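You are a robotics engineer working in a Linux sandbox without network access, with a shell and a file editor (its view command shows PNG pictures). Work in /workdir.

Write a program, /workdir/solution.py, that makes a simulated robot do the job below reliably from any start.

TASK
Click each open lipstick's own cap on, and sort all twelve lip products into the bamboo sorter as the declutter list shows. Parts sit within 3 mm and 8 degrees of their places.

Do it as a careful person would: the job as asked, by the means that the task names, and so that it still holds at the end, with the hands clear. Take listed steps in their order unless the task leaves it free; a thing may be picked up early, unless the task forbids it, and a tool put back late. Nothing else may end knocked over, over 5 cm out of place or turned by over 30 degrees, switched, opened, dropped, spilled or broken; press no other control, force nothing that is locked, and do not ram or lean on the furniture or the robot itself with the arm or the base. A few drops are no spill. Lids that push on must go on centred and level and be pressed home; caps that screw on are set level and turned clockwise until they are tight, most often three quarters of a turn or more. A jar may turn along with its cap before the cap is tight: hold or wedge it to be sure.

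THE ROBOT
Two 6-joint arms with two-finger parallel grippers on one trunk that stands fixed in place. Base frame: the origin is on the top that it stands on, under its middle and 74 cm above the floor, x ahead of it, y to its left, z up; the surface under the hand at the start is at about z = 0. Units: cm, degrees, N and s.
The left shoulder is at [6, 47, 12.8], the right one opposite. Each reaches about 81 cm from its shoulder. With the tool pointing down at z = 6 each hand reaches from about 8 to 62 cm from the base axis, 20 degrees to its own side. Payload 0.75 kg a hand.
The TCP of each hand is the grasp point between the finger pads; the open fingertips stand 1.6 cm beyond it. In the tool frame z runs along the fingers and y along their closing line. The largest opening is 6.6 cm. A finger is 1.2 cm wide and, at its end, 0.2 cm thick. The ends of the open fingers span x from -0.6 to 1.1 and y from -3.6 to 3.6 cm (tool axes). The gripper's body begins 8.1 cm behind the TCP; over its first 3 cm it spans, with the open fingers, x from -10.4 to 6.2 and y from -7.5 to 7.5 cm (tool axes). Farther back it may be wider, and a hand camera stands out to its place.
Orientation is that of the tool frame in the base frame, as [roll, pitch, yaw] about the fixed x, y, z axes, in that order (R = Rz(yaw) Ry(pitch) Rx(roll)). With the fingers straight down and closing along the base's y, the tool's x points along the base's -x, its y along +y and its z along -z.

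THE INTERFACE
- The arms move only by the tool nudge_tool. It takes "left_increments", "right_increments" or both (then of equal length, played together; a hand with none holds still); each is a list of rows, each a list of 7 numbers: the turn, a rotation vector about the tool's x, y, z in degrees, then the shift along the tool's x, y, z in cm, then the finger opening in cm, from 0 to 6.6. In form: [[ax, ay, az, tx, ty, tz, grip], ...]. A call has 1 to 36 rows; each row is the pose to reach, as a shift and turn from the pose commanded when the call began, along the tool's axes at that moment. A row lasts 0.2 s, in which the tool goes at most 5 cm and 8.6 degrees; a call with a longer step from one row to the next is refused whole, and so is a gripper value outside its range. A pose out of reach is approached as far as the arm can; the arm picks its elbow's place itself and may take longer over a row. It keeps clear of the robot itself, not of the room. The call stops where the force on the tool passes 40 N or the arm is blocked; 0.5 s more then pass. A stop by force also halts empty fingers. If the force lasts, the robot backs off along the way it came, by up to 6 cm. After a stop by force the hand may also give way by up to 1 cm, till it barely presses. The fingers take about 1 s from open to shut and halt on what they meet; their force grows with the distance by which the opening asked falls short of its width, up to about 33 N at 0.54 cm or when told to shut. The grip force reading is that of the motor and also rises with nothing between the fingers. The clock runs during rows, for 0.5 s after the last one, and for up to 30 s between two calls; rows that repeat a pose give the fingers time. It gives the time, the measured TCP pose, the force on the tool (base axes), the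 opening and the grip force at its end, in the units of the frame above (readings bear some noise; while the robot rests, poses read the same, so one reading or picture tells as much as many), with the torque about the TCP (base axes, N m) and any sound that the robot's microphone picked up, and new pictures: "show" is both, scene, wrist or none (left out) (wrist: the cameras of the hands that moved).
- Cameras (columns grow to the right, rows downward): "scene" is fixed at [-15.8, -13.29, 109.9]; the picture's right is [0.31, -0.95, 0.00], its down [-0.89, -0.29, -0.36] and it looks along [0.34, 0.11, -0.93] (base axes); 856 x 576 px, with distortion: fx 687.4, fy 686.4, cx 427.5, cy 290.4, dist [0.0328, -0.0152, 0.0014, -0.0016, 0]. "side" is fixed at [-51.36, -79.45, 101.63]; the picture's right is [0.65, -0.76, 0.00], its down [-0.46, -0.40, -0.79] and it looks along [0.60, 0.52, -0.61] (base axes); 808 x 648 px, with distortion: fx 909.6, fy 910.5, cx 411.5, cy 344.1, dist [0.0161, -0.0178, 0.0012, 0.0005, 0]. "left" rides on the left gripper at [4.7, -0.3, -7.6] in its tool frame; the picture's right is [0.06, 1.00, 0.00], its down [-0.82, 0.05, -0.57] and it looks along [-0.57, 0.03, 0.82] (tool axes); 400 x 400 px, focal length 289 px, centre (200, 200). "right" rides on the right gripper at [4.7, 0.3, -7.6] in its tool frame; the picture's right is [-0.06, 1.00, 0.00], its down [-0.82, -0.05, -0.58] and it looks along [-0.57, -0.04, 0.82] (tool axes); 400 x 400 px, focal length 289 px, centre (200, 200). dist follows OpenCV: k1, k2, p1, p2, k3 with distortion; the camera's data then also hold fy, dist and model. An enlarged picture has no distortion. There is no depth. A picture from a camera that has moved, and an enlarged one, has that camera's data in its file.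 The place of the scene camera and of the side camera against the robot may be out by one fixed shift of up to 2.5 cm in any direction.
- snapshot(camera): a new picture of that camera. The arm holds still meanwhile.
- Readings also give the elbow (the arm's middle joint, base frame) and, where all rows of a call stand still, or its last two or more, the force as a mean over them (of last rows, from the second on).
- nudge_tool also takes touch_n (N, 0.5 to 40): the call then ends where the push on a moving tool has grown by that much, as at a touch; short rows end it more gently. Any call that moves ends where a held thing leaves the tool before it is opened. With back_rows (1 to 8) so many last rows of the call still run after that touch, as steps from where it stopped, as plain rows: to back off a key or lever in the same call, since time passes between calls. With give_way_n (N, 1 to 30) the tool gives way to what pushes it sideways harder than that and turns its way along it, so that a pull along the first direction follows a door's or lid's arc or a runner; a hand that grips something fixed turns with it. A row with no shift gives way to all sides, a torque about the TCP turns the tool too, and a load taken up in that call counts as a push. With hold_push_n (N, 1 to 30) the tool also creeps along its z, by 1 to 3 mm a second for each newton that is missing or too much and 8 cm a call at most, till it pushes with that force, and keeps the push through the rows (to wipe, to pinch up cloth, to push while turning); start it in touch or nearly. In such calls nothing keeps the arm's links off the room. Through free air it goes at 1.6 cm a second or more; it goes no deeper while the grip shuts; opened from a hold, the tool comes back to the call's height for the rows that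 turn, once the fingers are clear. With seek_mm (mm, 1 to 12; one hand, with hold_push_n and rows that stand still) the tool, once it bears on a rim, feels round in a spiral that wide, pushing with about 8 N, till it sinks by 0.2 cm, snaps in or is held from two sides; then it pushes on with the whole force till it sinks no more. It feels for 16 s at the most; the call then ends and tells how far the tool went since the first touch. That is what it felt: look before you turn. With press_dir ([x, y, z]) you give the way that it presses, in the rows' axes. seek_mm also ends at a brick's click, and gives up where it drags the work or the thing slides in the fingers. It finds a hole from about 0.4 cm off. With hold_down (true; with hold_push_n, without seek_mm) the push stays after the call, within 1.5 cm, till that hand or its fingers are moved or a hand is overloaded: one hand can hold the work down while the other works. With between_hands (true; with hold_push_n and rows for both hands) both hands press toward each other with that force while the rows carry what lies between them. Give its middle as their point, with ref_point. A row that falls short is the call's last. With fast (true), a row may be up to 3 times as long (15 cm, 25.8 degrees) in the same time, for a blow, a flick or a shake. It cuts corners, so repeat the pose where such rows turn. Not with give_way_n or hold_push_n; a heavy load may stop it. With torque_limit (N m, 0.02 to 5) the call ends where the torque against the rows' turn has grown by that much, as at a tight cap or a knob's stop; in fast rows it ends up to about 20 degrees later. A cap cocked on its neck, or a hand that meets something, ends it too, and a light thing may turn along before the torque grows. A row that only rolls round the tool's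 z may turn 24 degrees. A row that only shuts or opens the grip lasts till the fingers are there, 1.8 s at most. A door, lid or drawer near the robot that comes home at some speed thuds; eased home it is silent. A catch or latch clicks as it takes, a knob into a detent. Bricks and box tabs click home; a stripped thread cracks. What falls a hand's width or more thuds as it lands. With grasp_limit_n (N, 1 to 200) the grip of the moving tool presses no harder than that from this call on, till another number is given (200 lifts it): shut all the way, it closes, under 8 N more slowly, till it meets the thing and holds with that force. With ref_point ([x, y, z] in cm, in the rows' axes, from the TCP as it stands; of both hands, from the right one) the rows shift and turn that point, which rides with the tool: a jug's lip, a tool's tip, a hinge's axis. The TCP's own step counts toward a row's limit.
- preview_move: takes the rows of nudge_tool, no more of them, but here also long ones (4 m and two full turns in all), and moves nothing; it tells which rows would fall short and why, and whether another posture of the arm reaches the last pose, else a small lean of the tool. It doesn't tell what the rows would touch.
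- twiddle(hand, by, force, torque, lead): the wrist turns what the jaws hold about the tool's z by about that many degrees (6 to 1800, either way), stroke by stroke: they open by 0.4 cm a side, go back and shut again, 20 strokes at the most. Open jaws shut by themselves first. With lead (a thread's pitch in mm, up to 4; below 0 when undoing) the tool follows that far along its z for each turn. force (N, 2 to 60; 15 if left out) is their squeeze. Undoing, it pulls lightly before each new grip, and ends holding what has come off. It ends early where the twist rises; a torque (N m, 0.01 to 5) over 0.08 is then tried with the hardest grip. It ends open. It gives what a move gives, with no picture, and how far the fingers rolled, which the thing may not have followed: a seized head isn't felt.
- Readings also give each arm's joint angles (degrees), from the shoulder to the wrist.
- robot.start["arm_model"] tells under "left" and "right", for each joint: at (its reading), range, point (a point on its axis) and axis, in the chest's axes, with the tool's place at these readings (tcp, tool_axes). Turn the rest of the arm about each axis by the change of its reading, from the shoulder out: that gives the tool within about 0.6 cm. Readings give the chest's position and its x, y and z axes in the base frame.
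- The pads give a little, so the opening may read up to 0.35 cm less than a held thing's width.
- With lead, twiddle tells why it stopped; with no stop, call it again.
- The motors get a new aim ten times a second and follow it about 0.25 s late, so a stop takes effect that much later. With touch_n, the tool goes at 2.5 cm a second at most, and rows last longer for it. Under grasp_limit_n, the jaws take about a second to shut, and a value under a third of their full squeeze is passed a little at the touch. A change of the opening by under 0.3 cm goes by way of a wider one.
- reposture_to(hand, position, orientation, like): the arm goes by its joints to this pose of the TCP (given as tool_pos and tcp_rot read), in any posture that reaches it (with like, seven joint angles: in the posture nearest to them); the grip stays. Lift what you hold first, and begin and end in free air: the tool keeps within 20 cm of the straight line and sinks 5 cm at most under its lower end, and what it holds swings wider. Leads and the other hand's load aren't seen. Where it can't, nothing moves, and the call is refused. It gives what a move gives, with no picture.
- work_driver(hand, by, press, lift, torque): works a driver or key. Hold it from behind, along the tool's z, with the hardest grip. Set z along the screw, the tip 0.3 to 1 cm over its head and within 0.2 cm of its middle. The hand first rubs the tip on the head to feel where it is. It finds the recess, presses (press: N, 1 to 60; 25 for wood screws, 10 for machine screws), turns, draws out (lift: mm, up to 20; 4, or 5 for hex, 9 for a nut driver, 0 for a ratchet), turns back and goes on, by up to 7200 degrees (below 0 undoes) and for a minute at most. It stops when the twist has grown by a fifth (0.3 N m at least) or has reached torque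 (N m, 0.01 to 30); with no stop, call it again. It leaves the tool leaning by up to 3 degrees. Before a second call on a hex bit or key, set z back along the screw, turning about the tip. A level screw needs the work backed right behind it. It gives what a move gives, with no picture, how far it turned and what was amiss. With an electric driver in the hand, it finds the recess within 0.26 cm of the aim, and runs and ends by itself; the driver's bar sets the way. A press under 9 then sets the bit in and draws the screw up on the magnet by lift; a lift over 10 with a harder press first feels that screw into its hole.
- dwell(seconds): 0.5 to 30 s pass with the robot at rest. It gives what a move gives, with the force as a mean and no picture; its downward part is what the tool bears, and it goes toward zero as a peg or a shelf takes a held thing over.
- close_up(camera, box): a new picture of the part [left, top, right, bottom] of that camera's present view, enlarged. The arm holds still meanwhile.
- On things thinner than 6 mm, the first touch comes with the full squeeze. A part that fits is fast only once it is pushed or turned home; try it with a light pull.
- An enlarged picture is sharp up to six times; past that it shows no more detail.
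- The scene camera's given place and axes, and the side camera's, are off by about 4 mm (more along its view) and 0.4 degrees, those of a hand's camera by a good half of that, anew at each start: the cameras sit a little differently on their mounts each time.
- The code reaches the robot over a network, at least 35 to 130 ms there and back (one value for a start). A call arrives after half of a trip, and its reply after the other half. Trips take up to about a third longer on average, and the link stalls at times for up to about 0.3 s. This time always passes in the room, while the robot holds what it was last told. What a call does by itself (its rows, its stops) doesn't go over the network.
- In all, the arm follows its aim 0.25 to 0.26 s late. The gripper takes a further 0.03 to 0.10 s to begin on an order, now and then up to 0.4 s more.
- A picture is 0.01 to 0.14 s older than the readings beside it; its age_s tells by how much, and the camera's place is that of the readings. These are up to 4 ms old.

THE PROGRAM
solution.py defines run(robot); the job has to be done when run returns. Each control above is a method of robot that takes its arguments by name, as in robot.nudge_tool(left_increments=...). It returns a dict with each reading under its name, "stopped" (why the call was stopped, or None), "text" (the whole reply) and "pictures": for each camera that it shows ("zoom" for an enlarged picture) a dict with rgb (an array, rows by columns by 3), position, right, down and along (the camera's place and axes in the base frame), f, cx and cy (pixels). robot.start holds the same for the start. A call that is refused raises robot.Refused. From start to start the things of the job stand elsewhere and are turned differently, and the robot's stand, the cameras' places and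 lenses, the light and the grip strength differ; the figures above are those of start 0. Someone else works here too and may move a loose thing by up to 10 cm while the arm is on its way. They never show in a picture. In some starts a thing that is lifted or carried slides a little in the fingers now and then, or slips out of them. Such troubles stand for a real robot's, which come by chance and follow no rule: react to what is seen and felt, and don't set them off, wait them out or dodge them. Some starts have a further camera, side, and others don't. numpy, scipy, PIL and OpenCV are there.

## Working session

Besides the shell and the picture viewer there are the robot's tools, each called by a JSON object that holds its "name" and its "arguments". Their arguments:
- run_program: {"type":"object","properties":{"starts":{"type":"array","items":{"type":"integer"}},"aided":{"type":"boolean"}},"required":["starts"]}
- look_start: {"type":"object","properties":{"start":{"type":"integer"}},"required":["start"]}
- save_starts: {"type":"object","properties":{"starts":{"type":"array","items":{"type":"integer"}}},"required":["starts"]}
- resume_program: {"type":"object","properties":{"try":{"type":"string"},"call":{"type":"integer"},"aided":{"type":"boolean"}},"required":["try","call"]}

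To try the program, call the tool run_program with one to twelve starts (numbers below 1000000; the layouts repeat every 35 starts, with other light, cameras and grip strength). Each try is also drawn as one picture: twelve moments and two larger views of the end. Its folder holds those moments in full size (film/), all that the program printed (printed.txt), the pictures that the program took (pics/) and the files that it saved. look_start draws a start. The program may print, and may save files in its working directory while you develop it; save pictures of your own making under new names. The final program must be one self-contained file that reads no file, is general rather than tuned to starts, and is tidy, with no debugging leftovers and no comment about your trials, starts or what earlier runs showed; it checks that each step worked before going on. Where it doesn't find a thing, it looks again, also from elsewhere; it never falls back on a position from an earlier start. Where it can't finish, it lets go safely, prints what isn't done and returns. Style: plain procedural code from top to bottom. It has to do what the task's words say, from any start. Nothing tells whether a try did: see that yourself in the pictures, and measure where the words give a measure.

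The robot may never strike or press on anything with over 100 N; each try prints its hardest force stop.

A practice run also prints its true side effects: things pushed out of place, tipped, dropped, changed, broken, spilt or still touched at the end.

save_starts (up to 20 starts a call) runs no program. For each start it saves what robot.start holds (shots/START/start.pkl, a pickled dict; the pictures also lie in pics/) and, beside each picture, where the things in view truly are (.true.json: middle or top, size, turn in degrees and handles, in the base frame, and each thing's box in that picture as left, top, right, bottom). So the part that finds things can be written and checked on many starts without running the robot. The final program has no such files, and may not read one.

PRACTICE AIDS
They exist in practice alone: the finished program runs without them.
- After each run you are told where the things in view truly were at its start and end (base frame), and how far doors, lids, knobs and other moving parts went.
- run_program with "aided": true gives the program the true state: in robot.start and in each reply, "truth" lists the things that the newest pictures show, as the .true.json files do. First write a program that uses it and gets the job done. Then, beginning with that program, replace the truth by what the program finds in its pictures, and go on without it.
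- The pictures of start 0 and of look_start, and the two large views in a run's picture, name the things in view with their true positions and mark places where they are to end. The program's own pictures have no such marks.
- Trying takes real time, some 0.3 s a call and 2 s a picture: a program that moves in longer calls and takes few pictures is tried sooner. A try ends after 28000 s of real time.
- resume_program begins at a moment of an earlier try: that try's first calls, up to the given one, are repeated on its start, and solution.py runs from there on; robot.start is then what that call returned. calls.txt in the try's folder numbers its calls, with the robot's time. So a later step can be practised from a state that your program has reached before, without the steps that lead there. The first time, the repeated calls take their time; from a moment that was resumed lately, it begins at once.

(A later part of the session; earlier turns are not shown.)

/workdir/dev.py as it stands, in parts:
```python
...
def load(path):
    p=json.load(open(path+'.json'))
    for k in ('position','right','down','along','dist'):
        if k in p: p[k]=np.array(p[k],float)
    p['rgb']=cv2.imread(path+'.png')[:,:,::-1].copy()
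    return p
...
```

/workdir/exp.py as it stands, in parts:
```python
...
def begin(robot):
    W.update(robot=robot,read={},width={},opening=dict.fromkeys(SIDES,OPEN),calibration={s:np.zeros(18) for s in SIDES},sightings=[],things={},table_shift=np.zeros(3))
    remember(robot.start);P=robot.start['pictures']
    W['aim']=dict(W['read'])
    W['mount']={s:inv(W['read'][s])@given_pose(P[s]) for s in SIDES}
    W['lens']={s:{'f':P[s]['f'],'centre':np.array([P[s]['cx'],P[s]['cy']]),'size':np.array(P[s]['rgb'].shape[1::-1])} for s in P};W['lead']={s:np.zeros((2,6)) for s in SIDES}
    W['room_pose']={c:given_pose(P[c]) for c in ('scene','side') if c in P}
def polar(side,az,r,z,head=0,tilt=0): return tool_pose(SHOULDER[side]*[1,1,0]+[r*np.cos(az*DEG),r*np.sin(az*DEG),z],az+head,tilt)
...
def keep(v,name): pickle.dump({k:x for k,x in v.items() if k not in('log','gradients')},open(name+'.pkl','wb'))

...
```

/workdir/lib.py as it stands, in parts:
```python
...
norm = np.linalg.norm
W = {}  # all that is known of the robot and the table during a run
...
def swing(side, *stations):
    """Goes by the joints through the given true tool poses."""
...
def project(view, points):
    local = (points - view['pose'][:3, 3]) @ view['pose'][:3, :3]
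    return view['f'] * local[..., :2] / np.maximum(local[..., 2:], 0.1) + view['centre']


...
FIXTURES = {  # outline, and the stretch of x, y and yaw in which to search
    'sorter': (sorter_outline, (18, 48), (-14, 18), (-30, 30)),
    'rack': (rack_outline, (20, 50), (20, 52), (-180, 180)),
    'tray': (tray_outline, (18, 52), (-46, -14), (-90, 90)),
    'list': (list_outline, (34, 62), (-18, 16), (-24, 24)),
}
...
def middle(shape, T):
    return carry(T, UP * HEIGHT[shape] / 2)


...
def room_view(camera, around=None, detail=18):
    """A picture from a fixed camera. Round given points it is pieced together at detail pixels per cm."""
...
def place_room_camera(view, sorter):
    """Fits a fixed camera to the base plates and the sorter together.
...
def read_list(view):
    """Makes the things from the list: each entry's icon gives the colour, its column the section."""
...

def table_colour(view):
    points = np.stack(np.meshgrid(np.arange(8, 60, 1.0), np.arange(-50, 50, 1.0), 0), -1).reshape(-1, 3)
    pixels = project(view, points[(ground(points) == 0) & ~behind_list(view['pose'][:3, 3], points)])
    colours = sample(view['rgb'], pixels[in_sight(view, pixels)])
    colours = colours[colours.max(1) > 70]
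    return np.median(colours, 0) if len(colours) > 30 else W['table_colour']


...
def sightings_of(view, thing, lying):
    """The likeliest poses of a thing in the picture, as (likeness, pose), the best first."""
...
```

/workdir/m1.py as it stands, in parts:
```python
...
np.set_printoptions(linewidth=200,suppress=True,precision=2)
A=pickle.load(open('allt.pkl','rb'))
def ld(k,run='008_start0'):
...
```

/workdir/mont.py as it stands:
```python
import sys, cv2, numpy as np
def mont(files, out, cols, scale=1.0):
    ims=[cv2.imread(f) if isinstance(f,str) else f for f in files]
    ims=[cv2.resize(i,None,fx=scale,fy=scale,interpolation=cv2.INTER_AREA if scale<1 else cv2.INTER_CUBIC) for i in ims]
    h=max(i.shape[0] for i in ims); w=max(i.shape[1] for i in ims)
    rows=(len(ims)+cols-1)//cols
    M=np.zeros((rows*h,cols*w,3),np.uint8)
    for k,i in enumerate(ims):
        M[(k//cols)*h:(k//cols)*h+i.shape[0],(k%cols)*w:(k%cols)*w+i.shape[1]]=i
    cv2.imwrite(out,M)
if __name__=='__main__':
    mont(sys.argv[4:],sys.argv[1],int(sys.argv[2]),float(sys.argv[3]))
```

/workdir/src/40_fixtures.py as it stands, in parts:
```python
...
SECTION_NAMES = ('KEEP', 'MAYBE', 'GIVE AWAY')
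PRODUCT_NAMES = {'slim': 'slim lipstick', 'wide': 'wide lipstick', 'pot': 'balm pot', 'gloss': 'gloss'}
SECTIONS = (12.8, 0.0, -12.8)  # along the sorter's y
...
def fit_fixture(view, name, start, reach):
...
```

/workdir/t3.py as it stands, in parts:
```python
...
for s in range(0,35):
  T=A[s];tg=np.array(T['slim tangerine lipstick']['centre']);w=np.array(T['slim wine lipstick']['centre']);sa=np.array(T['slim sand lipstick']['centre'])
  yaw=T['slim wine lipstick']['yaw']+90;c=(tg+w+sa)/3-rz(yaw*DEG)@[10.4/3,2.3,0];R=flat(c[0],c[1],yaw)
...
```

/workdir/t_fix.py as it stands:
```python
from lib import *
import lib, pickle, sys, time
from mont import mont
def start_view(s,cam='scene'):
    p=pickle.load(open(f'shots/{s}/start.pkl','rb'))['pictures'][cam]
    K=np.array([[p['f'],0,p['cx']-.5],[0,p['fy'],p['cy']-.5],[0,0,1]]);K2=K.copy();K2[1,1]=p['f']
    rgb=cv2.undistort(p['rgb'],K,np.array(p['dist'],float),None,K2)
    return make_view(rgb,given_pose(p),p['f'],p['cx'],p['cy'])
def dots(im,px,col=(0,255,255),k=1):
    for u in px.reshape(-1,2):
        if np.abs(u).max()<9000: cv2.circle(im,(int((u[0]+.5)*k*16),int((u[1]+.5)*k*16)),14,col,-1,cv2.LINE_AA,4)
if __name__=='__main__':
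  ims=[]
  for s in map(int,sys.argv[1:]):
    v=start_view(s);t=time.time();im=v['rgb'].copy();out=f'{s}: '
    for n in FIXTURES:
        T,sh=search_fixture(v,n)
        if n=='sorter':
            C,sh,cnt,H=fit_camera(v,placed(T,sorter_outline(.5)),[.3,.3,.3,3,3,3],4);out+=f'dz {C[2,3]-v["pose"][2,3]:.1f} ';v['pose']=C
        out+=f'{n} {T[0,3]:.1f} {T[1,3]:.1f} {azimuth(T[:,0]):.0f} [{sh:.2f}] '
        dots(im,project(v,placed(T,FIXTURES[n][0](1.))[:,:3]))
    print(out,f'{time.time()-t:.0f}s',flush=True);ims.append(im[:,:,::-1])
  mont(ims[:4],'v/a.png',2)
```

```bash
cd /workdir && cat > t_find.py <<'E'
from t_fix import *
np.set_printoptions(linewidth=200,suppress=True,precision=2)
A=pickle.load(open('allt.pkl','rb'));F=pickle.load(open('fix.pkl','rb'))
NAMES={('slim',0):'slim wine lipstick',('slim',1):'slim sand lipstick',('slim',2):'slim tangerine lipstick',('wide',0):'toffee lipstick',('wide',1):'magenta lipstick',('wide',2):'grape lipstick',('pot',0):'lemon balm pot',('pot',1):'blueberry balm pot',('pot',2):'lime balm pot',('gloss',0):'square aqua gloss',('gloss',1):'square ruby gloss',('gloss',2):'square amber gloss'}
def tname(t): return NAMES[t['kind'],t['section']]+(' cap' if 'cap' in t['shape'] else '')
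def short(t): return tname(t).replace('slim ','').replace(' lipstick','').replace('square ','').replace(' balm pot','').replace(' gloss','').replace(' cap','C')
def load_start(s):
    v=start_view(s);v['pose']=F[s]['pose'];W.update({k:F[s][k] for k in FIXTURES});W['things']=[];read_list(v);W['table_colour']=table_colour(v);return v
if __name__=='__main__':
  for s in map(int,sys.argv[1:]):
    v=load_start(s);t0=time.time();out=[]
    for t in W['things']:
        f=sightings_of(v,t,False);tr=A[s].get(tname(t))
        out.append(short(t)+':'+','.join(f'{sc:.2f}'+('' if tr is None else '*' if norm(middle(t['shape'],T)-tr['centre'])<.8 else '') for sc,T in f[:2])+('?' if tr is None else ''))
    print(s,f'{time.time()-t0:.0f}s',' '.join(out),flush=True)
E
python3 t_find.py 0 1 2 3 4 5 6 7
```

```text
0 14s wine:0.38,0.30 wineC:0.50*,0.28 toffee:0.56*,0.35 toffeeC:0.80*,0.68 lemon:0.80*,0.28 aqua:0.65*,0.43 sand:0.25,0.25 sandC:0.31,0.28 magenta:0.28,0.10 magentaC:0.74,0.36? blueberry:0.74*,0.28 ruby:0.31,0.30 tangerine:0.41*,0.33 tangerineC:0.69*,0.33 grape:0.47*,0.32 grapeC:0.70,0.41? lime:0.79*,0.28 amber:0.59*,0.30
1 21s wine:0.34,0.30 wineC:0.55*,0.37 toffee:0.45*,0.29 toffeeC:0.70*,0.43 lemon:0.82*,0.28 aqua:0.42*,0.30 sand:0.25,0.25 sandC:0.31,0.30 magenta:0.46*,0.33 magentaC:0.74,0.38? blueberry:0.73*,0.28 ruby:0.31*,0.30 tangerine:0.38,0.30* tangerineC:0.59*,0.26 grape:0.25,0.25 grapeC:0.69,0.35? lime:0.78*,0.28 amber:0.54*,0.39
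2 17s wine:0.34,0.33 wineC:0.54*,0.30 toffee:0.51*,0.45 toffeeC:0.76*,0.54 lemon:0.86*,0.33 aqua:0.63*,0.33 sand:0.20*,0.16 sandC:0.21,0.20 magenta:0.31*,0.31 magentaC:0.72,0.37? blueberry:0.78*,0.33 ruby:0.49*,0.29 tangerine:0.38,0.30* tangerineC:0.71*,0.27 grape:0.36*,0.26 grapeC:0.59,0.39? lime:0.78*,0.33 amber:0.55*,0.29
3 16s wine:0.35,0.26 wineC:0.52*,0.33 toffee:0.31*,0.28 toffeeC:0.75*,0.51 lemon:0.84*,0.30 aqua:0.56*,0.33 sand:0.31,0.24* sandC:0.47,0.23 magenta:0.36*,0.27 magentaC:0.72,0.35? blueberry:0.78*,0.30 ruby:0.55*,0.33 tangerine:0.38,0.33* tangerineC:0.72*,0.28 grape:0.37,0.26 grapeC:0.71,0.37? lime:0.77*,0.30 amber:0.50*,0.35
4 23s wine:0.43,0.29 wineC:0.46*,0.34 toffee:0.52,0.38 toffeeC:0.76*,0.63 lemon:0.81*,0.31 aqua:0.63*,0.56 sand:0.33,0.29 sandC:0.52,0.51 magenta:0.30,0.19 magentaC:0.66,0.33? blueberry:0.31,0.30 ruby:0.47*,0.30 tangerine:0.41,0.18 tangerineC:0.61*,0.32 grape:0.52,0.19 grapeC:0.66,0.33? lime:0.74*,0.31 amber:0.48,0.40
5 17s wine:0.39,0.37 wineC:0.56*,0.37 toffee:0.38*,0.36 toffeeC:0.80*,0.62 lemon:0.84*,0.31 aqua:0.58*,0.27 sand:0.25,0.21 sandC:0.31,0.22 magenta:0.43*,0.29 magentaC:0.71,0.28? blueberry:0.76*,0.31 ruby:0.32,0.27 tangerine:0.42,0.36* tangerineC:0.73*,0.31 grape:0.52*,0.27 grapeC:0.65,0.45? lime:0.80*,0.31 amber:0.55*,0.47
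6 19s wine:0.60,0.31* wineC:0.64*,0.36 toffee:0.67,0.54 toffeeC:0.83*,0.64 lemon:0.77*,0.32 aqua:0.54*,0.36 sand:0.25,0.21 sandC:0.32,0.29 magenta:0.71,0.37* magentaC:0.83,0.39? blueberry:0.30,0.28 ruby:0.50*,0.33 tangerine:0.43,0.29 tangerineC:0.63*,0.36 grape:0.55,0.42* grapeC:0.69,0.39? lime:0.75*,0.30 amber:0.48,0.44
7 31s wine:0.21,0.20 wineC:0.44*,0.32 toffee:0.50,0.48 toffeeC:0.66,0.65 lemon:0.32,0.31 aqua:0.53,0.50* sand:0.16*,0.14 sandC:0.23,0.20 magenta:0.27,0.24 magentaC:0.54,0.36? blueberry:0.33,0.32 ruby:0.51*,0.42 tangerine:0.34,0.18* tangerineC:0.56*,0.29 grape:0.24,0.23 grapeC:0.47,0.36? lime:0.38,0.32 amber:0.49,0.45
```

```bash
cd /workdir && cat > solution.py <<'E'
import sys; sys.path.insert(0,'/workdir')
from exp import *
def run(robot):
    begin(robot)
    swing('right',polar('right',-15,30,24));swing('left',polar('left',0,24,24))
    z=room_view('scene',[[x,y,h] for x in (-4,66) for y in (-60,60) for h in (0,7)],16);keep(z,'mosaic')
E
```

```text
(no output)
```

{"name": "run_program", "arguments": {"starts": [4,7,11,15,24,27,33,34]}}

```text
start 4: the program ran to its end; ended at 9 s after 10 calls; force stops 0; side effects: none; picture: runs/012_start4/film.png
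truly, at the start (base frame, cm): slim wine lipstick middle [40.6, 33.4, 4.8], turned -90.0 degrees; slim sand lipstick middle [40.6, 42.6, 4.8], turned -90.0 degrees; slim tangerine lipstick middle [35.4, 38.0, 4.8], turned -90.0 degrees; toffee lipstick middle [50.9, 34.7, 3.4], turned 32.0 degrees; magenta lipstick middle [24.0, 49.5, 3.4], turned -37.0 degrees; grape lipstick middle [22.8, 26.4, 3.4], turned 8.0 degrees; lemon balm pot middle [36.6, -33.6, 1.6], turned -39.0 degrees; blueberry balm pot middle [20.1, -29.2, 1.2], turned 129.0 degrees; lime balm pot middle [18.1, -16.6, 1.2], turned -146.0 degrees; square aqua gloss middle [39.7, -46.4, 0.9], turned 13.0 degrees; square ruby gloss middle [57.8, -28.3, 0.9], turned -53.0 degrees; square amber gloss middle [36.7, -25.0, 1.3], turned -19.0 degrees; slim wine lipstick cap middle [21.1, 45.0, 2.1], turned -167.0 degrees; slim sand lipstick cap middle [20.3, 4.4, 2.1], turned -122.0 degrees; slim tangerine lipstick cap middle [42.4, 25.1, 2.1], turned -8.0 degrees; toffee lipstick cap middle [20.7, 35.9, 1.9], turned 163.0 degrees
truly, at the end (base frame, cm): slim wine lipstick middle [40.6, 33.4, 4.8], turned -90.0 degrees; slim sand lipstick middle [40.6, 42.6, 4.8], turned -90.0 degrees; slim tangerine lipstick middle [35.4, 38.0, 4.8], turned -90.0 degrees; toffee lipstick middle [50.9, 34.7, 3.4], turned 32.0 degrees; magenta lipstick middle [24.0, 49.5, 3.4], turned -37.0 degrees; grape lipstick middle [22.8, 26.4, 3.4], turned 8.0 degrees; lemon balm pot middle [36.6, -33.6, 1.6], turned -39.0 degrees; blueberry balm pot middle [20.1, -29.2, 1.2], turned 129.0 degrees; lime balm pot middle [18.1, -16.6, 1.2], turned -146.0 degrees; square aqua gloss middle [39.7, -46.4, 0.9], turned 13.0 degrees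; square ruby gloss middle [57.8, -28.3, 0.9], turned -53.0 degrees; square amber gloss middle [36.7, -25.0, 1.3], turned -19.0 degrees; slim wine lipstick cap middle [21.1, 45.0, 2.1], turned -167.0 degrees; slim sand lipstick cap middle [20.3, 4.4, 2.1], turned -122.0 degrees; slim tangerine lipstick cap middle [42.4, 25.1, 2.1], turned -8.0 degrees; toffee lipstick cap middle [20.7, 35.9, 1.9], turned 163.0 degrees

start 7: the program ran to its end; ended at 16 s after 11 calls; force stops 0; side effects: none; picture: runs/012_start7/film.png
truly, at the start (base frame, cm): slim wine lipstick middle [40.6, 28.4, 4.8], turned -90.0 degrees; slim sand lipstick middle [40.6, 37.6, 4.8], turned -90.0 degrees; slim tangerine lipstick middle [35.4, 33.0, 4.8], turned -90.0 degrees; toffee lipstick middle [24.1, 21.8, 3.4], turned 88.0 degrees; magenta lipstick middle [59.7, 27.3, 3.4], turned 144.0 degrees; grape lipstick middle [23.0, 3.1, 3.4], turned 1.0 degrees; lemon balm pot middle [28.6, -42.1, 1.6], turned -169.0 degrees; blueberry balm pot middle [20.7, -49.2, 1.2], turned 105.0 degrees; lime balm pot middle [28.5, -36.8, 1.6], turned 2.0 degrees; square aqua gloss middle [33.1, -29.4, 1.3], turned 42.0 degrees; square ruby gloss middle [49.9, -28.3, 0.9], turned 32.0 degrees; square amber gloss middle [8.1, -15.8, 0.9], turned 124.0 degrees; slim wine lipstick cap middle [22.2, 33.2, 2.1], turned 160.0 degrees; slim sand lipstick cap middle [21.9, 16.6, 2.1], turned -51.0 degrees; slim tangerine lipstick cap middle [19.3, -8.1, 2.1], turned 89.0 degrees; toffee lipstick cap middle [44.9, 36.0, 1.9], turned -13.0 degrees
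truly, at the end (base frame, cm): slim wine lipstick middle [40.6, 28.4, 4.8], turned -90.0 degrees; slim sand lipstick middle [40.6, 37.6, 4.8], turned -90.0 degrees; slim tangerine lipstick middle [35.4, 33.0, 4.8], turned -90.0 degrees; toffee lipstick middle [24.1, 21.8, 3.4], turned 88.0 degrees; magenta lipstick middle [59.7, 27.3, 3.4], turned 144.0 degrees; grape lipstick middle [23.0, 3.1, 3.4], turned 1.0 degrees; lemon balm pot middle [28.6, -42.1, 1.6], turned -169.0 degrees; blueberry balm pot middle [20.7, -49.2, 1.2], turned 105.0 degrees; lime balm pot middle [28.5, -36.8, 1.6], turned 2.0 degrees; square aqua gloss middle [33.1, -29.4, 1.3], turned 42.0 degrees; square ruby gloss middle [49.9, -28.3, 0.9], turned 32.0 degrees; square amber gloss middle [8.1, -15.8, 0.9], turned 124.0 degrees; slim wine lipstick cap middle [22.2, 33.2, 2.1], turned 160.0 degrees; slim sand lipstick cap middle [21.9, 16.6, 2.1], turned -51.0 degrees; slim tangerine lipstick cap middle [19.3, -8.1, 2.1], turned 89.0 degrees; toffee lipstick cap middle [44.9, 36.0, 1.9], turned -13.0 degrees

start 11: the program ran to its end; ended at 9 s after 10 calls; force stops 0; side effects: none; picture: runs/012_start11/film.png
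truly, at the start (base frame, cm): slim wine lipstick middle [41.9, 32.6, 4.8], turned -93.0 degrees; slim sand lipstick middle [42.4, 41.7, 4.8], turned -93.0 degrees; slim tangerine lipstick middle [36.9, 37.4, 4.8], turned -93.0 degrees; toffee lipstick middle [38.5, 53.3, 3.4], turned 116.0 degrees; magenta lipstick middle [17.4, 31.5, 1.0], turned -91.0 degrees; grape lipstick middle [25.6, 33.4, 1.0], turned -100.0 degrees; lemon balm pot middle [10.7, -33.5, 1.2], turned 144.0 degrees; blueberry balm pot middle [10.8, -14.2, 1.2], turned -83.0 degrees; lime balm pot middle [40.9, -30.4, 1.6], turned 37.0 degrees; square aqua gloss middle [16.7, 0.2, 0.9], turned -66.0 degrees; square ruby gloss middle [21.9, -46.9, 0.9], turned -15.0 degrees; square amber gloss middle [48.3, -39.1, 0.9], turned 86.0 degrees; slim wine lipstick cap middle [46.0, 21.2, 2.1], turned -51.0 degrees; slim sand lipstick cap middle [20.0, 39.3, 2.1], turned -32.0 degrees; slim tangerine lipstick cap middle [26.2, 41.0, 2.1], turned 88.0 degrees; toffee lipstick cap middle [21.5, 44.0, 1.9], turned -140.0 degrees
truly, at the end (base frame, cm): slim wine lipstick middle [41.9, 32.6, 4.8], turned -93.0 degrees; slim sand lipstick middle [42.4, 41.7, 4.8], turned -93.0 degrees; slim tangerine lipstick middle [36.9, 37.4, 4.8], turned -93.0 degrees; toffee lipstick middle [38.5, 53.3, 3.4], turned 116.0 degrees; magenta lipstick middle [17.4, 31.5, 1.0], turned -91.0 degrees; grape lipstick middle [25.6, 33.4, 1.0], turned -100.0 degrees; lemon balm pot middle [10.7, -33.5, 1.2], turned 144.0 degrees; blueberry balm pot middle [10.8, -14.2, 1.2], turned -83.0 degrees; lime balm pot middle [40.9, -30.4, 1.6], turned 37.0 degrees; square aqua gloss middle [16.7, 0.2, 0.9], turned -66.0 degrees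; square ruby gloss middle [21.9, -46.9, 0.9], turned -15.0 degrees; square amber gloss middle [48.3, -39.1, 0.9], turned 86.0 degrees; slim wine lipstick cap middle [46.0, 21.2, 2.1], turned -51.0 degrees; slim sand lipstick cap middle [20.0, 39.3, 2.1], turned -32.0 degrees; slim tangerine lipstick cap middle [26.2, 41.0, 2.1], turned 88.0 degrees; toffee lipstick cap middle [21.5, 44.0, 1.9], turned -140.0 degrees

start 15: the program ran to its end; ended at 15 s after 11 calls; force stops 0; side effects: none; picture: runs/012_start15/film.png
truly, at the start (base frame, cm): slim wine lipstick middle [35.6, 28.4, 4.8], turned -90.0 degrees; slim sand lipstick middle [35.6, 37.6, 4.8], turned -90.0 degrees; slim tangerine lipstick middle [30.4, 33.0, 4.8], turned -90.0 degrees; toffee lipstick middle [28.7, 47.9, 3.4], turned -116.0 degrees; magenta lipstick middle [42.8, 26.3, 3.4], turned 53.0 degrees; grape lipstick middle [15.8, 28.1, 3.4], turned 124.0 degrees; lemon balm pot middle [36.7, -29.1, 1.6], turned 30.0 degrees; blueberry balm pot middle [17.9, -36.8, 1.2], turned 95.0 degrees; lime balm pot middle [41.3, -51.9, 1.2], turned -83.0 degrees; square aqua gloss middle [46.4, -27.6, 0.9], turned 30.0 degrees; square ruby gloss middle [17.0, -25.5, 0.9], turned 28.0 degrees; square amber gloss middle [32.4, -53.4, 0.9], turned -168.0 degrees; slim wine lipstick cap middle [30.6, 20.1, 2.1], turned 19.0 degrees; slim sand lipstick cap middle [17.7, 35.5, 2.1], turned -4.0 degrees; slim tangerine lipstick cap middle [33.6, 46.9, 2.1], turned 136.0 degrees; toffee lipstick cap middle [42.0, 5.5, 1.9], turned -51.0 degrees
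truly, at the end (base frame, cm): slim wine lipstick middle [35.6, 28.4, 4.8], turned -90.0 degrees; slim sand lipstick middle [35.6, 37.6, 4.8], turned -90.0 degrees; slim tangerine lipstick middle [30.4, 33.0, 4.8], turned -90.0 degrees; toffee lipstick middle [28.7, 47.9, 3.4], turned -116.0 degrees; magenta lipstick middle [42.8, 26.3, 3.4], turned 53.0 degrees; grape lipstick middle [15.8, 28.1, 3.4], turned 124.0 degrees; lemon balm pot middle [36.7, -29.1, 1.6], turned 30.0 degrees; blueberry balm pot middle [17.9, -36.8, 1.2], turned 95.0 degrees; lime balm pot middle [41.3, -51.9, 1.2], turned -83.0 degrees; square aqua gloss middle [46.4, -27.6, 0.9], turned 30.0 degrees; square ruby gloss middle [17.0, -25.5, 0.9], turned 28.0 degrees; square amber gloss middle [32.4, -53.4, 0.9], turned -168.0 degrees; slim wine lipstick cap middle [30.6, 20.1, 2.1], turned 19.0 degrees; slim sand lipstick cap middle [17.7, 35.5, 2.1], turned -4.0 degrees; slim tangerine lipstick cap middle [33.6, 46.9, 2.1], turned 136.0 degrees; toffee lipstick cap middle [42.0, 5.5, 1.9], turned -51.0 degrees

start 24: the program ran to its end; ended at 14 s after 11 calls; force stops 0; side effects: none; picture: runs/012_start24/film.png
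truly, at the start (base frame, cm): slim wine lipstick middle [39.5, 26.6, 4.8], turned -99.0 degrees; slim sand lipstick middle [40.9, 35.7, 4.8], turned -99.0 degrees; slim tangerine lipstick middle [35.1, 32.0, 4.8], turned -99.0 degrees; toffee lipstick middle [42.8, 45.3, 3.4], turned 90.0 degrees; magenta lipstick middle [26.9, 44.9, 1.0], turned -161.0 degrees; grape lipstick middle [46.7, -2.8, 3.4], turned -94.0 degrees; lemon balm pot middle [36.0, -29.8, 1.6], turned 144.0 degrees; blueberry balm pot middle [28.6, -54.6, 1.2], turned 148.0 degrees; lime balm pot middle [42.6, -28.9, 1.6], turned -162.0 degrees; square aqua gloss middle [21.8, -42.2, 0.9], turned -76.0 degrees; square ruby gloss middle [46.4, -17.7, 0.9], turned 79.0 degrees; square amber gloss middle [37.5, -39.6, 1.3], turned -85.0 degrees; slim wine lipstick cap middle [46.3, 34.5, 2.1], turned -113.0 degrees; slim sand lipstick cap middle [46.5, 28.9, 2.1], turned -18.0 degrees; slim tangerine lipstick cap middle [38.1, 44.8, 2.1], turned 139.0 degrees; toffee lipstick cap middle [21.2, 22.8, 1.9], turned 166.0 degrees
truly, at the end (base frame, cm): slim wine lipstick middle [39.5, 26.6, 4.8], turned -99.0 degrees; slim sand lipstick middle [40.9, 35.7, 4.8], turned -99.0 degrees; slim tangerine lipstick middle [35.1, 32.0, 4.8], turned -99.0 degrees; toffee lipstick middle [42.8, 45.3, 3.4], turned 90.0 degrees; magenta lipstick middle [26.9, 44.9, 1.0], turned -161.0 degrees; grape lipstick middle [46.7, -2.8, 3.4], turned -94.0 degrees; lemon balm pot middle [36.0, -29.8, 1.6], turned 144.0 degrees; blueberry balm pot middle [28.6, -54.6, 1.2], turned 148.0 degrees; lime balm pot middle [42.6, -28.9, 1.6], turned -162.0 degrees; square aqua gloss middle [21.8, -42.2, 0.9], turned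 -76.0 degrees; square ruby gloss middle [46.4, -17.7, 0.9], turned 79.0 degrees; square amber gloss middle [37.5, -39.6, 1.3], turned -85.0 degrees; slim wine lipstick cap middle [46.3, 34.5, 2.1], turned -113.0 degrees; slim sand lipstick cap middle [46.5, 28.9, 2.1], turned -18.0 degrees; slim tangerine lipstick cap middle [38.1, 44.8, 2.1], turned 139.0 degrees; toffee lipstick cap middle [21.2, 22.8, 1.9], turned 166.0 degrees

start 27: the program ran to its end; ended at 8 s after 8 calls; force stops 0; side effects: none; picture: runs/012_start27/film.png
truly, at the start (base frame, cm): slim wine lipstick middle [29.8, 33.7, 4.8], turned -88.0 degrees; slim sand lipstick middle [29.5, 42.9, 4.8], turned -88.0 degrees; slim tangerine lipstick middle [24.4, 38.1, 4.8], turned -88.0 degrees; toffee lipstick middle [43.5, 37.5, 3.4], turned -125.0 degrees; magenta lipstick middle [10.3, 30.4, 3.4], turned 46.0 degrees; grape lipstick middle [36.9, 48.7, 3.4], turned 48.0 degrees; lemon balm pot middle [10.2, -14.0, 1.2], turned -3.0 degrees; blueberry balm pot middle [25.8, -36.9, 1.6], turned -103.0 degrees; lime balm pot middle [31.5, -33.6, 1.6], turned -86.0 degrees; square aqua gloss middle [27.8, -24.6, 1.3], turned 39.0 degrees; square ruby gloss middle [41.7, -41.2, 0.9], turned -67.0 degrees; square amber gloss middle [2.7, -20.9, 0.9], turned -105.0 degrees; slim wine lipstick cap middle [14.2, 26.4, 2.1], turned -144.0 degrees; slim sand lipstick cap middle [34.4, 31.8, 2.1], turned 136.0 degrees; slim tangerine lipstick cap middle [14.1, 31.2, 2.1], turned 99.0 degrees; toffee lipstick cap middle [37.9, 29.7, 1.9], turned 18.0 degrees
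truly, at the end (base frame, cm): slim wine lipstick middle [29.8, 33.7, 4.8], turned -88.0 degrees; slim sand lipstick middle [29.5, 42.9, 4.8], turned -88.0 degrees; slim tangerine lipstick middle [24.4, 38.1, 4.8], turned -88.0 degrees; toffee lipstick middle [43.5, 37.5, 3.4], turned -125.0 degrees; magenta lipstick middle [10.3, 30.4, 3.4], turned 46.0 degrees; grape lipstick middle [36.9, 48.7, 3.4], turned 48.0 degrees; lemon balm pot middle [10.2, -14.0, 1.2], turned -3.0 degrees; blueberry balm pot middle [25.8, -36.9, 1.6], turned -103.0 degrees; lime balm pot middle [31.5, -33.6, 1.6], turned -86.0 degrees; square aqua gloss middle [27.8, -24.6, 1.3], turned 39.0 degrees; square ruby gloss middle [41.7, -41.2, 0.9], turned -67.0 degrees; square amber gloss middle [2.7, -20.9, 0.9], turned -105.0 degrees; slim wine lipstick cap middle [14.2, 26.4, 2.1], turned -144.0 degrees; slim sand lipstick cap middle [34.4, 31.8, 2.1], turned 136.0 degrees; slim tangerine lipstick cap middle [14.1, 31.2, 2.1], turned 99.0 degrees; toffee lipstick cap middle [37.9, 29.7, 1.9], turned 18.0 degrees

start 33: the program ran to its end; ended at 13 s after 10 calls; force stops 0; side effects: none; picture: runs/012_start33/film.png
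truly, at the start (base frame, cm): slim wine lipstick middle [40.6, 28.4, 4.8], turned -90.0 degrees; slim sand lipstick middle [40.6, 37.6, 4.8], turned -90.0 degrees; slim tangerine lipstick middle [35.4, 33.0, 4.8], turned -90.0 degrees; toffee lipstick middle [20.8, 39.3, 3.4], turned -158.0 degrees; magenta lipstick middle [21.8, -2.5, 3.4], turned -114.0 degrees; grape lipstick middle [22.3, 23.4, 1.0], turned -87.0 degrees; lemon balm pot middle [26.9, -49.9, 1.2], turned -123.0 degrees; blueberry balm pot middle [33.2, -28.6, 1.6], turned -42.0 degrees; lime balm pot middle [54.2, -49.8, 1.2], turned 50.0 degrees; square aqua gloss middle [17.9, -35.5, 0.9], turned 172.0 degrees; square ruby gloss middle [56.4, -35.5, 0.9], turned -107.0 degrees; square amber gloss middle [10.1, -12.9, 0.9], turned 149.0 degrees; slim wine lipstick cap middle [24.5, 34.7, 2.1], turned 91.0 degrees; slim sand lipstick cap middle [23.9, 17.7, 2.1], turned 72.0 degrees; slim tangerine lipstick cap middle [25.2, 39.6, 2.1], turned -53.0 degrees; toffee lipstick cap middle [47.0, 37.4, 1.9], turned -19.0 degrees
truly, at the end (base frame, cm): slim wine lipstick middle [40.6, 28.4, 4.8], turned -90.0 degrees; slim sand lipstick middle [40.6, 37.6, 4.8], turned -90.0 degrees; slim tangerine lipstick middle [35.4, 33.0, 4.8], turned -90.0 degrees; toffee lipstick middle [20.8, 39.3, 3.4], turned -158.0 degrees; magenta lipstick middle [21.8, -2.5, 3.4], turned -114.0 degrees; grape lipstick middle [22.3, 23.4, 1.0], turned -87.0 degrees; lemon balm pot middle [26.9, -49.9, 1.2], turned -123.0 degrees; blueberry balm pot middle [33.2, -28.6, 1.6], turned -42.0 degrees; lime balm pot middle [54.2, -49.8, 1.2], turned 50.0 degrees; square aqua gloss middle [17.9, -35.5, 0.9], turned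 172.0 degrees; square ruby gloss middle [56.4, -35.5, 0.9], turned -107.0 degrees; square amber gloss middle [10.1, -12.9, 0.9], turned 149.0 degrees; slim wine lipstick cap middle [24.5, 34.7, 2.1], turned 91.0 degrees; slim sand lipstick cap middle [23.9, 17.7, 2.1], turned 72.0 degrees; slim tangerine lipstick cap middle [25.2, 39.6, 2.1], turned -53.0 degrees; toffee lipstick cap middle [47.0, 37.4, 1.9], turned -19.0 degrees

start 34: the program ran to its end; ended at 13 s after 10 calls; force stops 0; side effects: none; picture: runs/012_start34/film.png
truly, at the start (base frame, cm): slim wine lipstick middle [40.6, 28.4, 4.8], turned -90.0 degrees; slim sand lipstick middle [40.6, 37.6, 4.8], turned -90.0 degrees; slim tangerine lipstick middle [35.4, 33.0, 4.8], turned -90.0 degrees; toffee lipstick middle [48.6, 37.9, 3.4], turned -113.0 degrees; magenta lipstick middle [46.2, 0.9, 3.4], turned -103.0 degrees; grape lipstick middle [20.6, -3.7, 3.4], turned 11.0 degrees; lemon balm pot middle [27.9, -52.9, 1.2], turned -66.0 degrees; blueberry balm pot middle [21.6, -31.4, 1.2], turned 78.0 degrees; lime balm pot middle [54.9, -37.6, 1.2], turned -137.0 degrees; square aqua gloss middle [41.6, -55.2, 0.9], turned 173.0 degrees; square ruby gloss middle [17.4, -13.8, 0.9], turned 12.0 degrees; square amber gloss middle [29.6, -41.2, 1.3], turned 98.0 degrees; slim wine lipstick cap middle [44.5, 31.4, 2.1], turned -50.0 degrees; slim sand lipstick cap middle [20.4, 8.6, 2.1], turned 9.0 degrees; slim tangerine lipstick cap middle [45.1, 33.3, 0.7], turned -103.0 degrees; toffee lipstick cap middle [21.1, 19.1, 1.9], turned -165.0 degrees
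truly, at the end (base frame, cm): slim wine lipstick middle [40.6, 28.4, 4.8], turned -90.0 degrees; slim sand lipstick middle [40.6, 37.6, 4.8], turned -90.0 degrees; slim tangerine lipstick middle [35.4, 33.0, 4.8], turned -90.0 degrees; toffee lipstick middle [48.6, 37.9, 3.4], turned -113.0 degrees; magenta lipstick middle [46.2, 0.9, 3.4], turned -103.0 degrees; grape lipstick middle [20.6, -3.7, 3.4], turned 11.0 degrees; lemon balm pot middle [27.9, -52.9, 1.2], turned -66.0 degrees; blueberry balm pot middle [21.6, -31.4, 1.2], turned 78.0 degrees; lime balm pot middle [54.9, -37.6, 1.2], turned -137.0 degrees; square aqua gloss middle [41.6, -55.2, 0.9], turned 173.0 degrees; square ruby gloss middle [17.4, -13.8, 0.9], turned 12.0 degrees; square amber gloss middle [29.6, -41.2, 1.3], turned 98.0 degrees; slim wine lipstick cap middle [44.5, 31.4, 2.1], turned -50.0 degrees; slim sand lipstick cap middle [20.4, 8.6, 2.1], turned 9.0 degrees; slim tangerine lipstick cap middle [45.1, 33.3, 0.7], turned -103.0 degrees; toffee lipstick cap middle [21.1, 19.1, 1.9], turned -165.0 degrees
```

```bash
cd /workdir
cat > prep2.py <<'E'
from t_find import *
out={}
for s,r in [(0,'008_start0')]+[(s,f'012_start{s}') for s in (4,7,11,15,24,27,33,34)]:
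    v=pickle.load(open(f'runs/{r}/mosaic.pkl','rb'));v['log']=np.log(v['rgb'].astype(np.float32)+6);v['pose']=F[s]['pose']
    v['pose'],so,sd=place_room_camera(v,F[s]['sorter']);d={'pose':v['pose'],'sorter':so,'run':r};sh=[]
    for n in ('rack','tray','list'): d[n],q=fit_fixture(v,n,F[s][n],10);sh.append(q)
    out[s]=d;print(s,so[:2,3],np.array(sh),v['rgb'].shape)
pickle.dump(out,open('mos.pkl','wb'))
E
python3 prep2.py; cat > t_find2.py <<'E'
from t_find import *
M=pickle.load(open('mos.pkl','rb'))
def load_mosaic(s):
    v=pickle.load(open(f'runs/{M[s]["run"]}/mosaic.pkl','rb'));v['log']=np.log(v['rgb'].astype(np.float32)+6);v['pose']=M[s]['pose'];W.update({k:M[s][k] for k in FIXTURES});W['things']=[];read_list(v);W['table_colour']=table_colour(v);return v
if __name__=='__main__':
  ims=[]
  for s in M:
    v=load_mosaic(s);row=[]
    for t in W['things']:
        tr=A[s].get(tname(t))
        if tr is None: continue
        c=project(v,np.array(tr['centre']));row.append(cv2.getRectSubPix(v['rgb'],(110,140),tuple(c))[:,:,::-1].copy());row[-1][:12,:25]=t['colour'][::-1]
    ims+=row
  mont(ims,'v/a.png',16)
E
python3 t_find2.py
```

```text
0 [29.33 -1.81] [0.84 0.71 0.59] (1556, 2237, 3)
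4 [34.36  3.17] [0.88 0.43 0.66] (2124, 1775, 3)
7 [34.36 -1.8 ] [0.86 0.66 0.71] (1621, 2294, 3)
11 [34.4  3.3] [0.86 0.79 0.7 ] (1991, 1332, 3)
15 [29.35 -1.8 ] [0.82 0.52 0.82] (1755, 2263, 3)
24 [34.34 -1.78] [0.86 0.43 0.6 ] (1619, 2288, 3)
27 [24.32  3.19] [0.81 0.73 0.66] (1146, 2144, 3)
33 [34.36 -1.82] [0.82 0.79 0.72] (1965, 1331, 3)
34 [34.34 -1.76] [0.76 0.74 0.66] (1849, 1493, 3)
```

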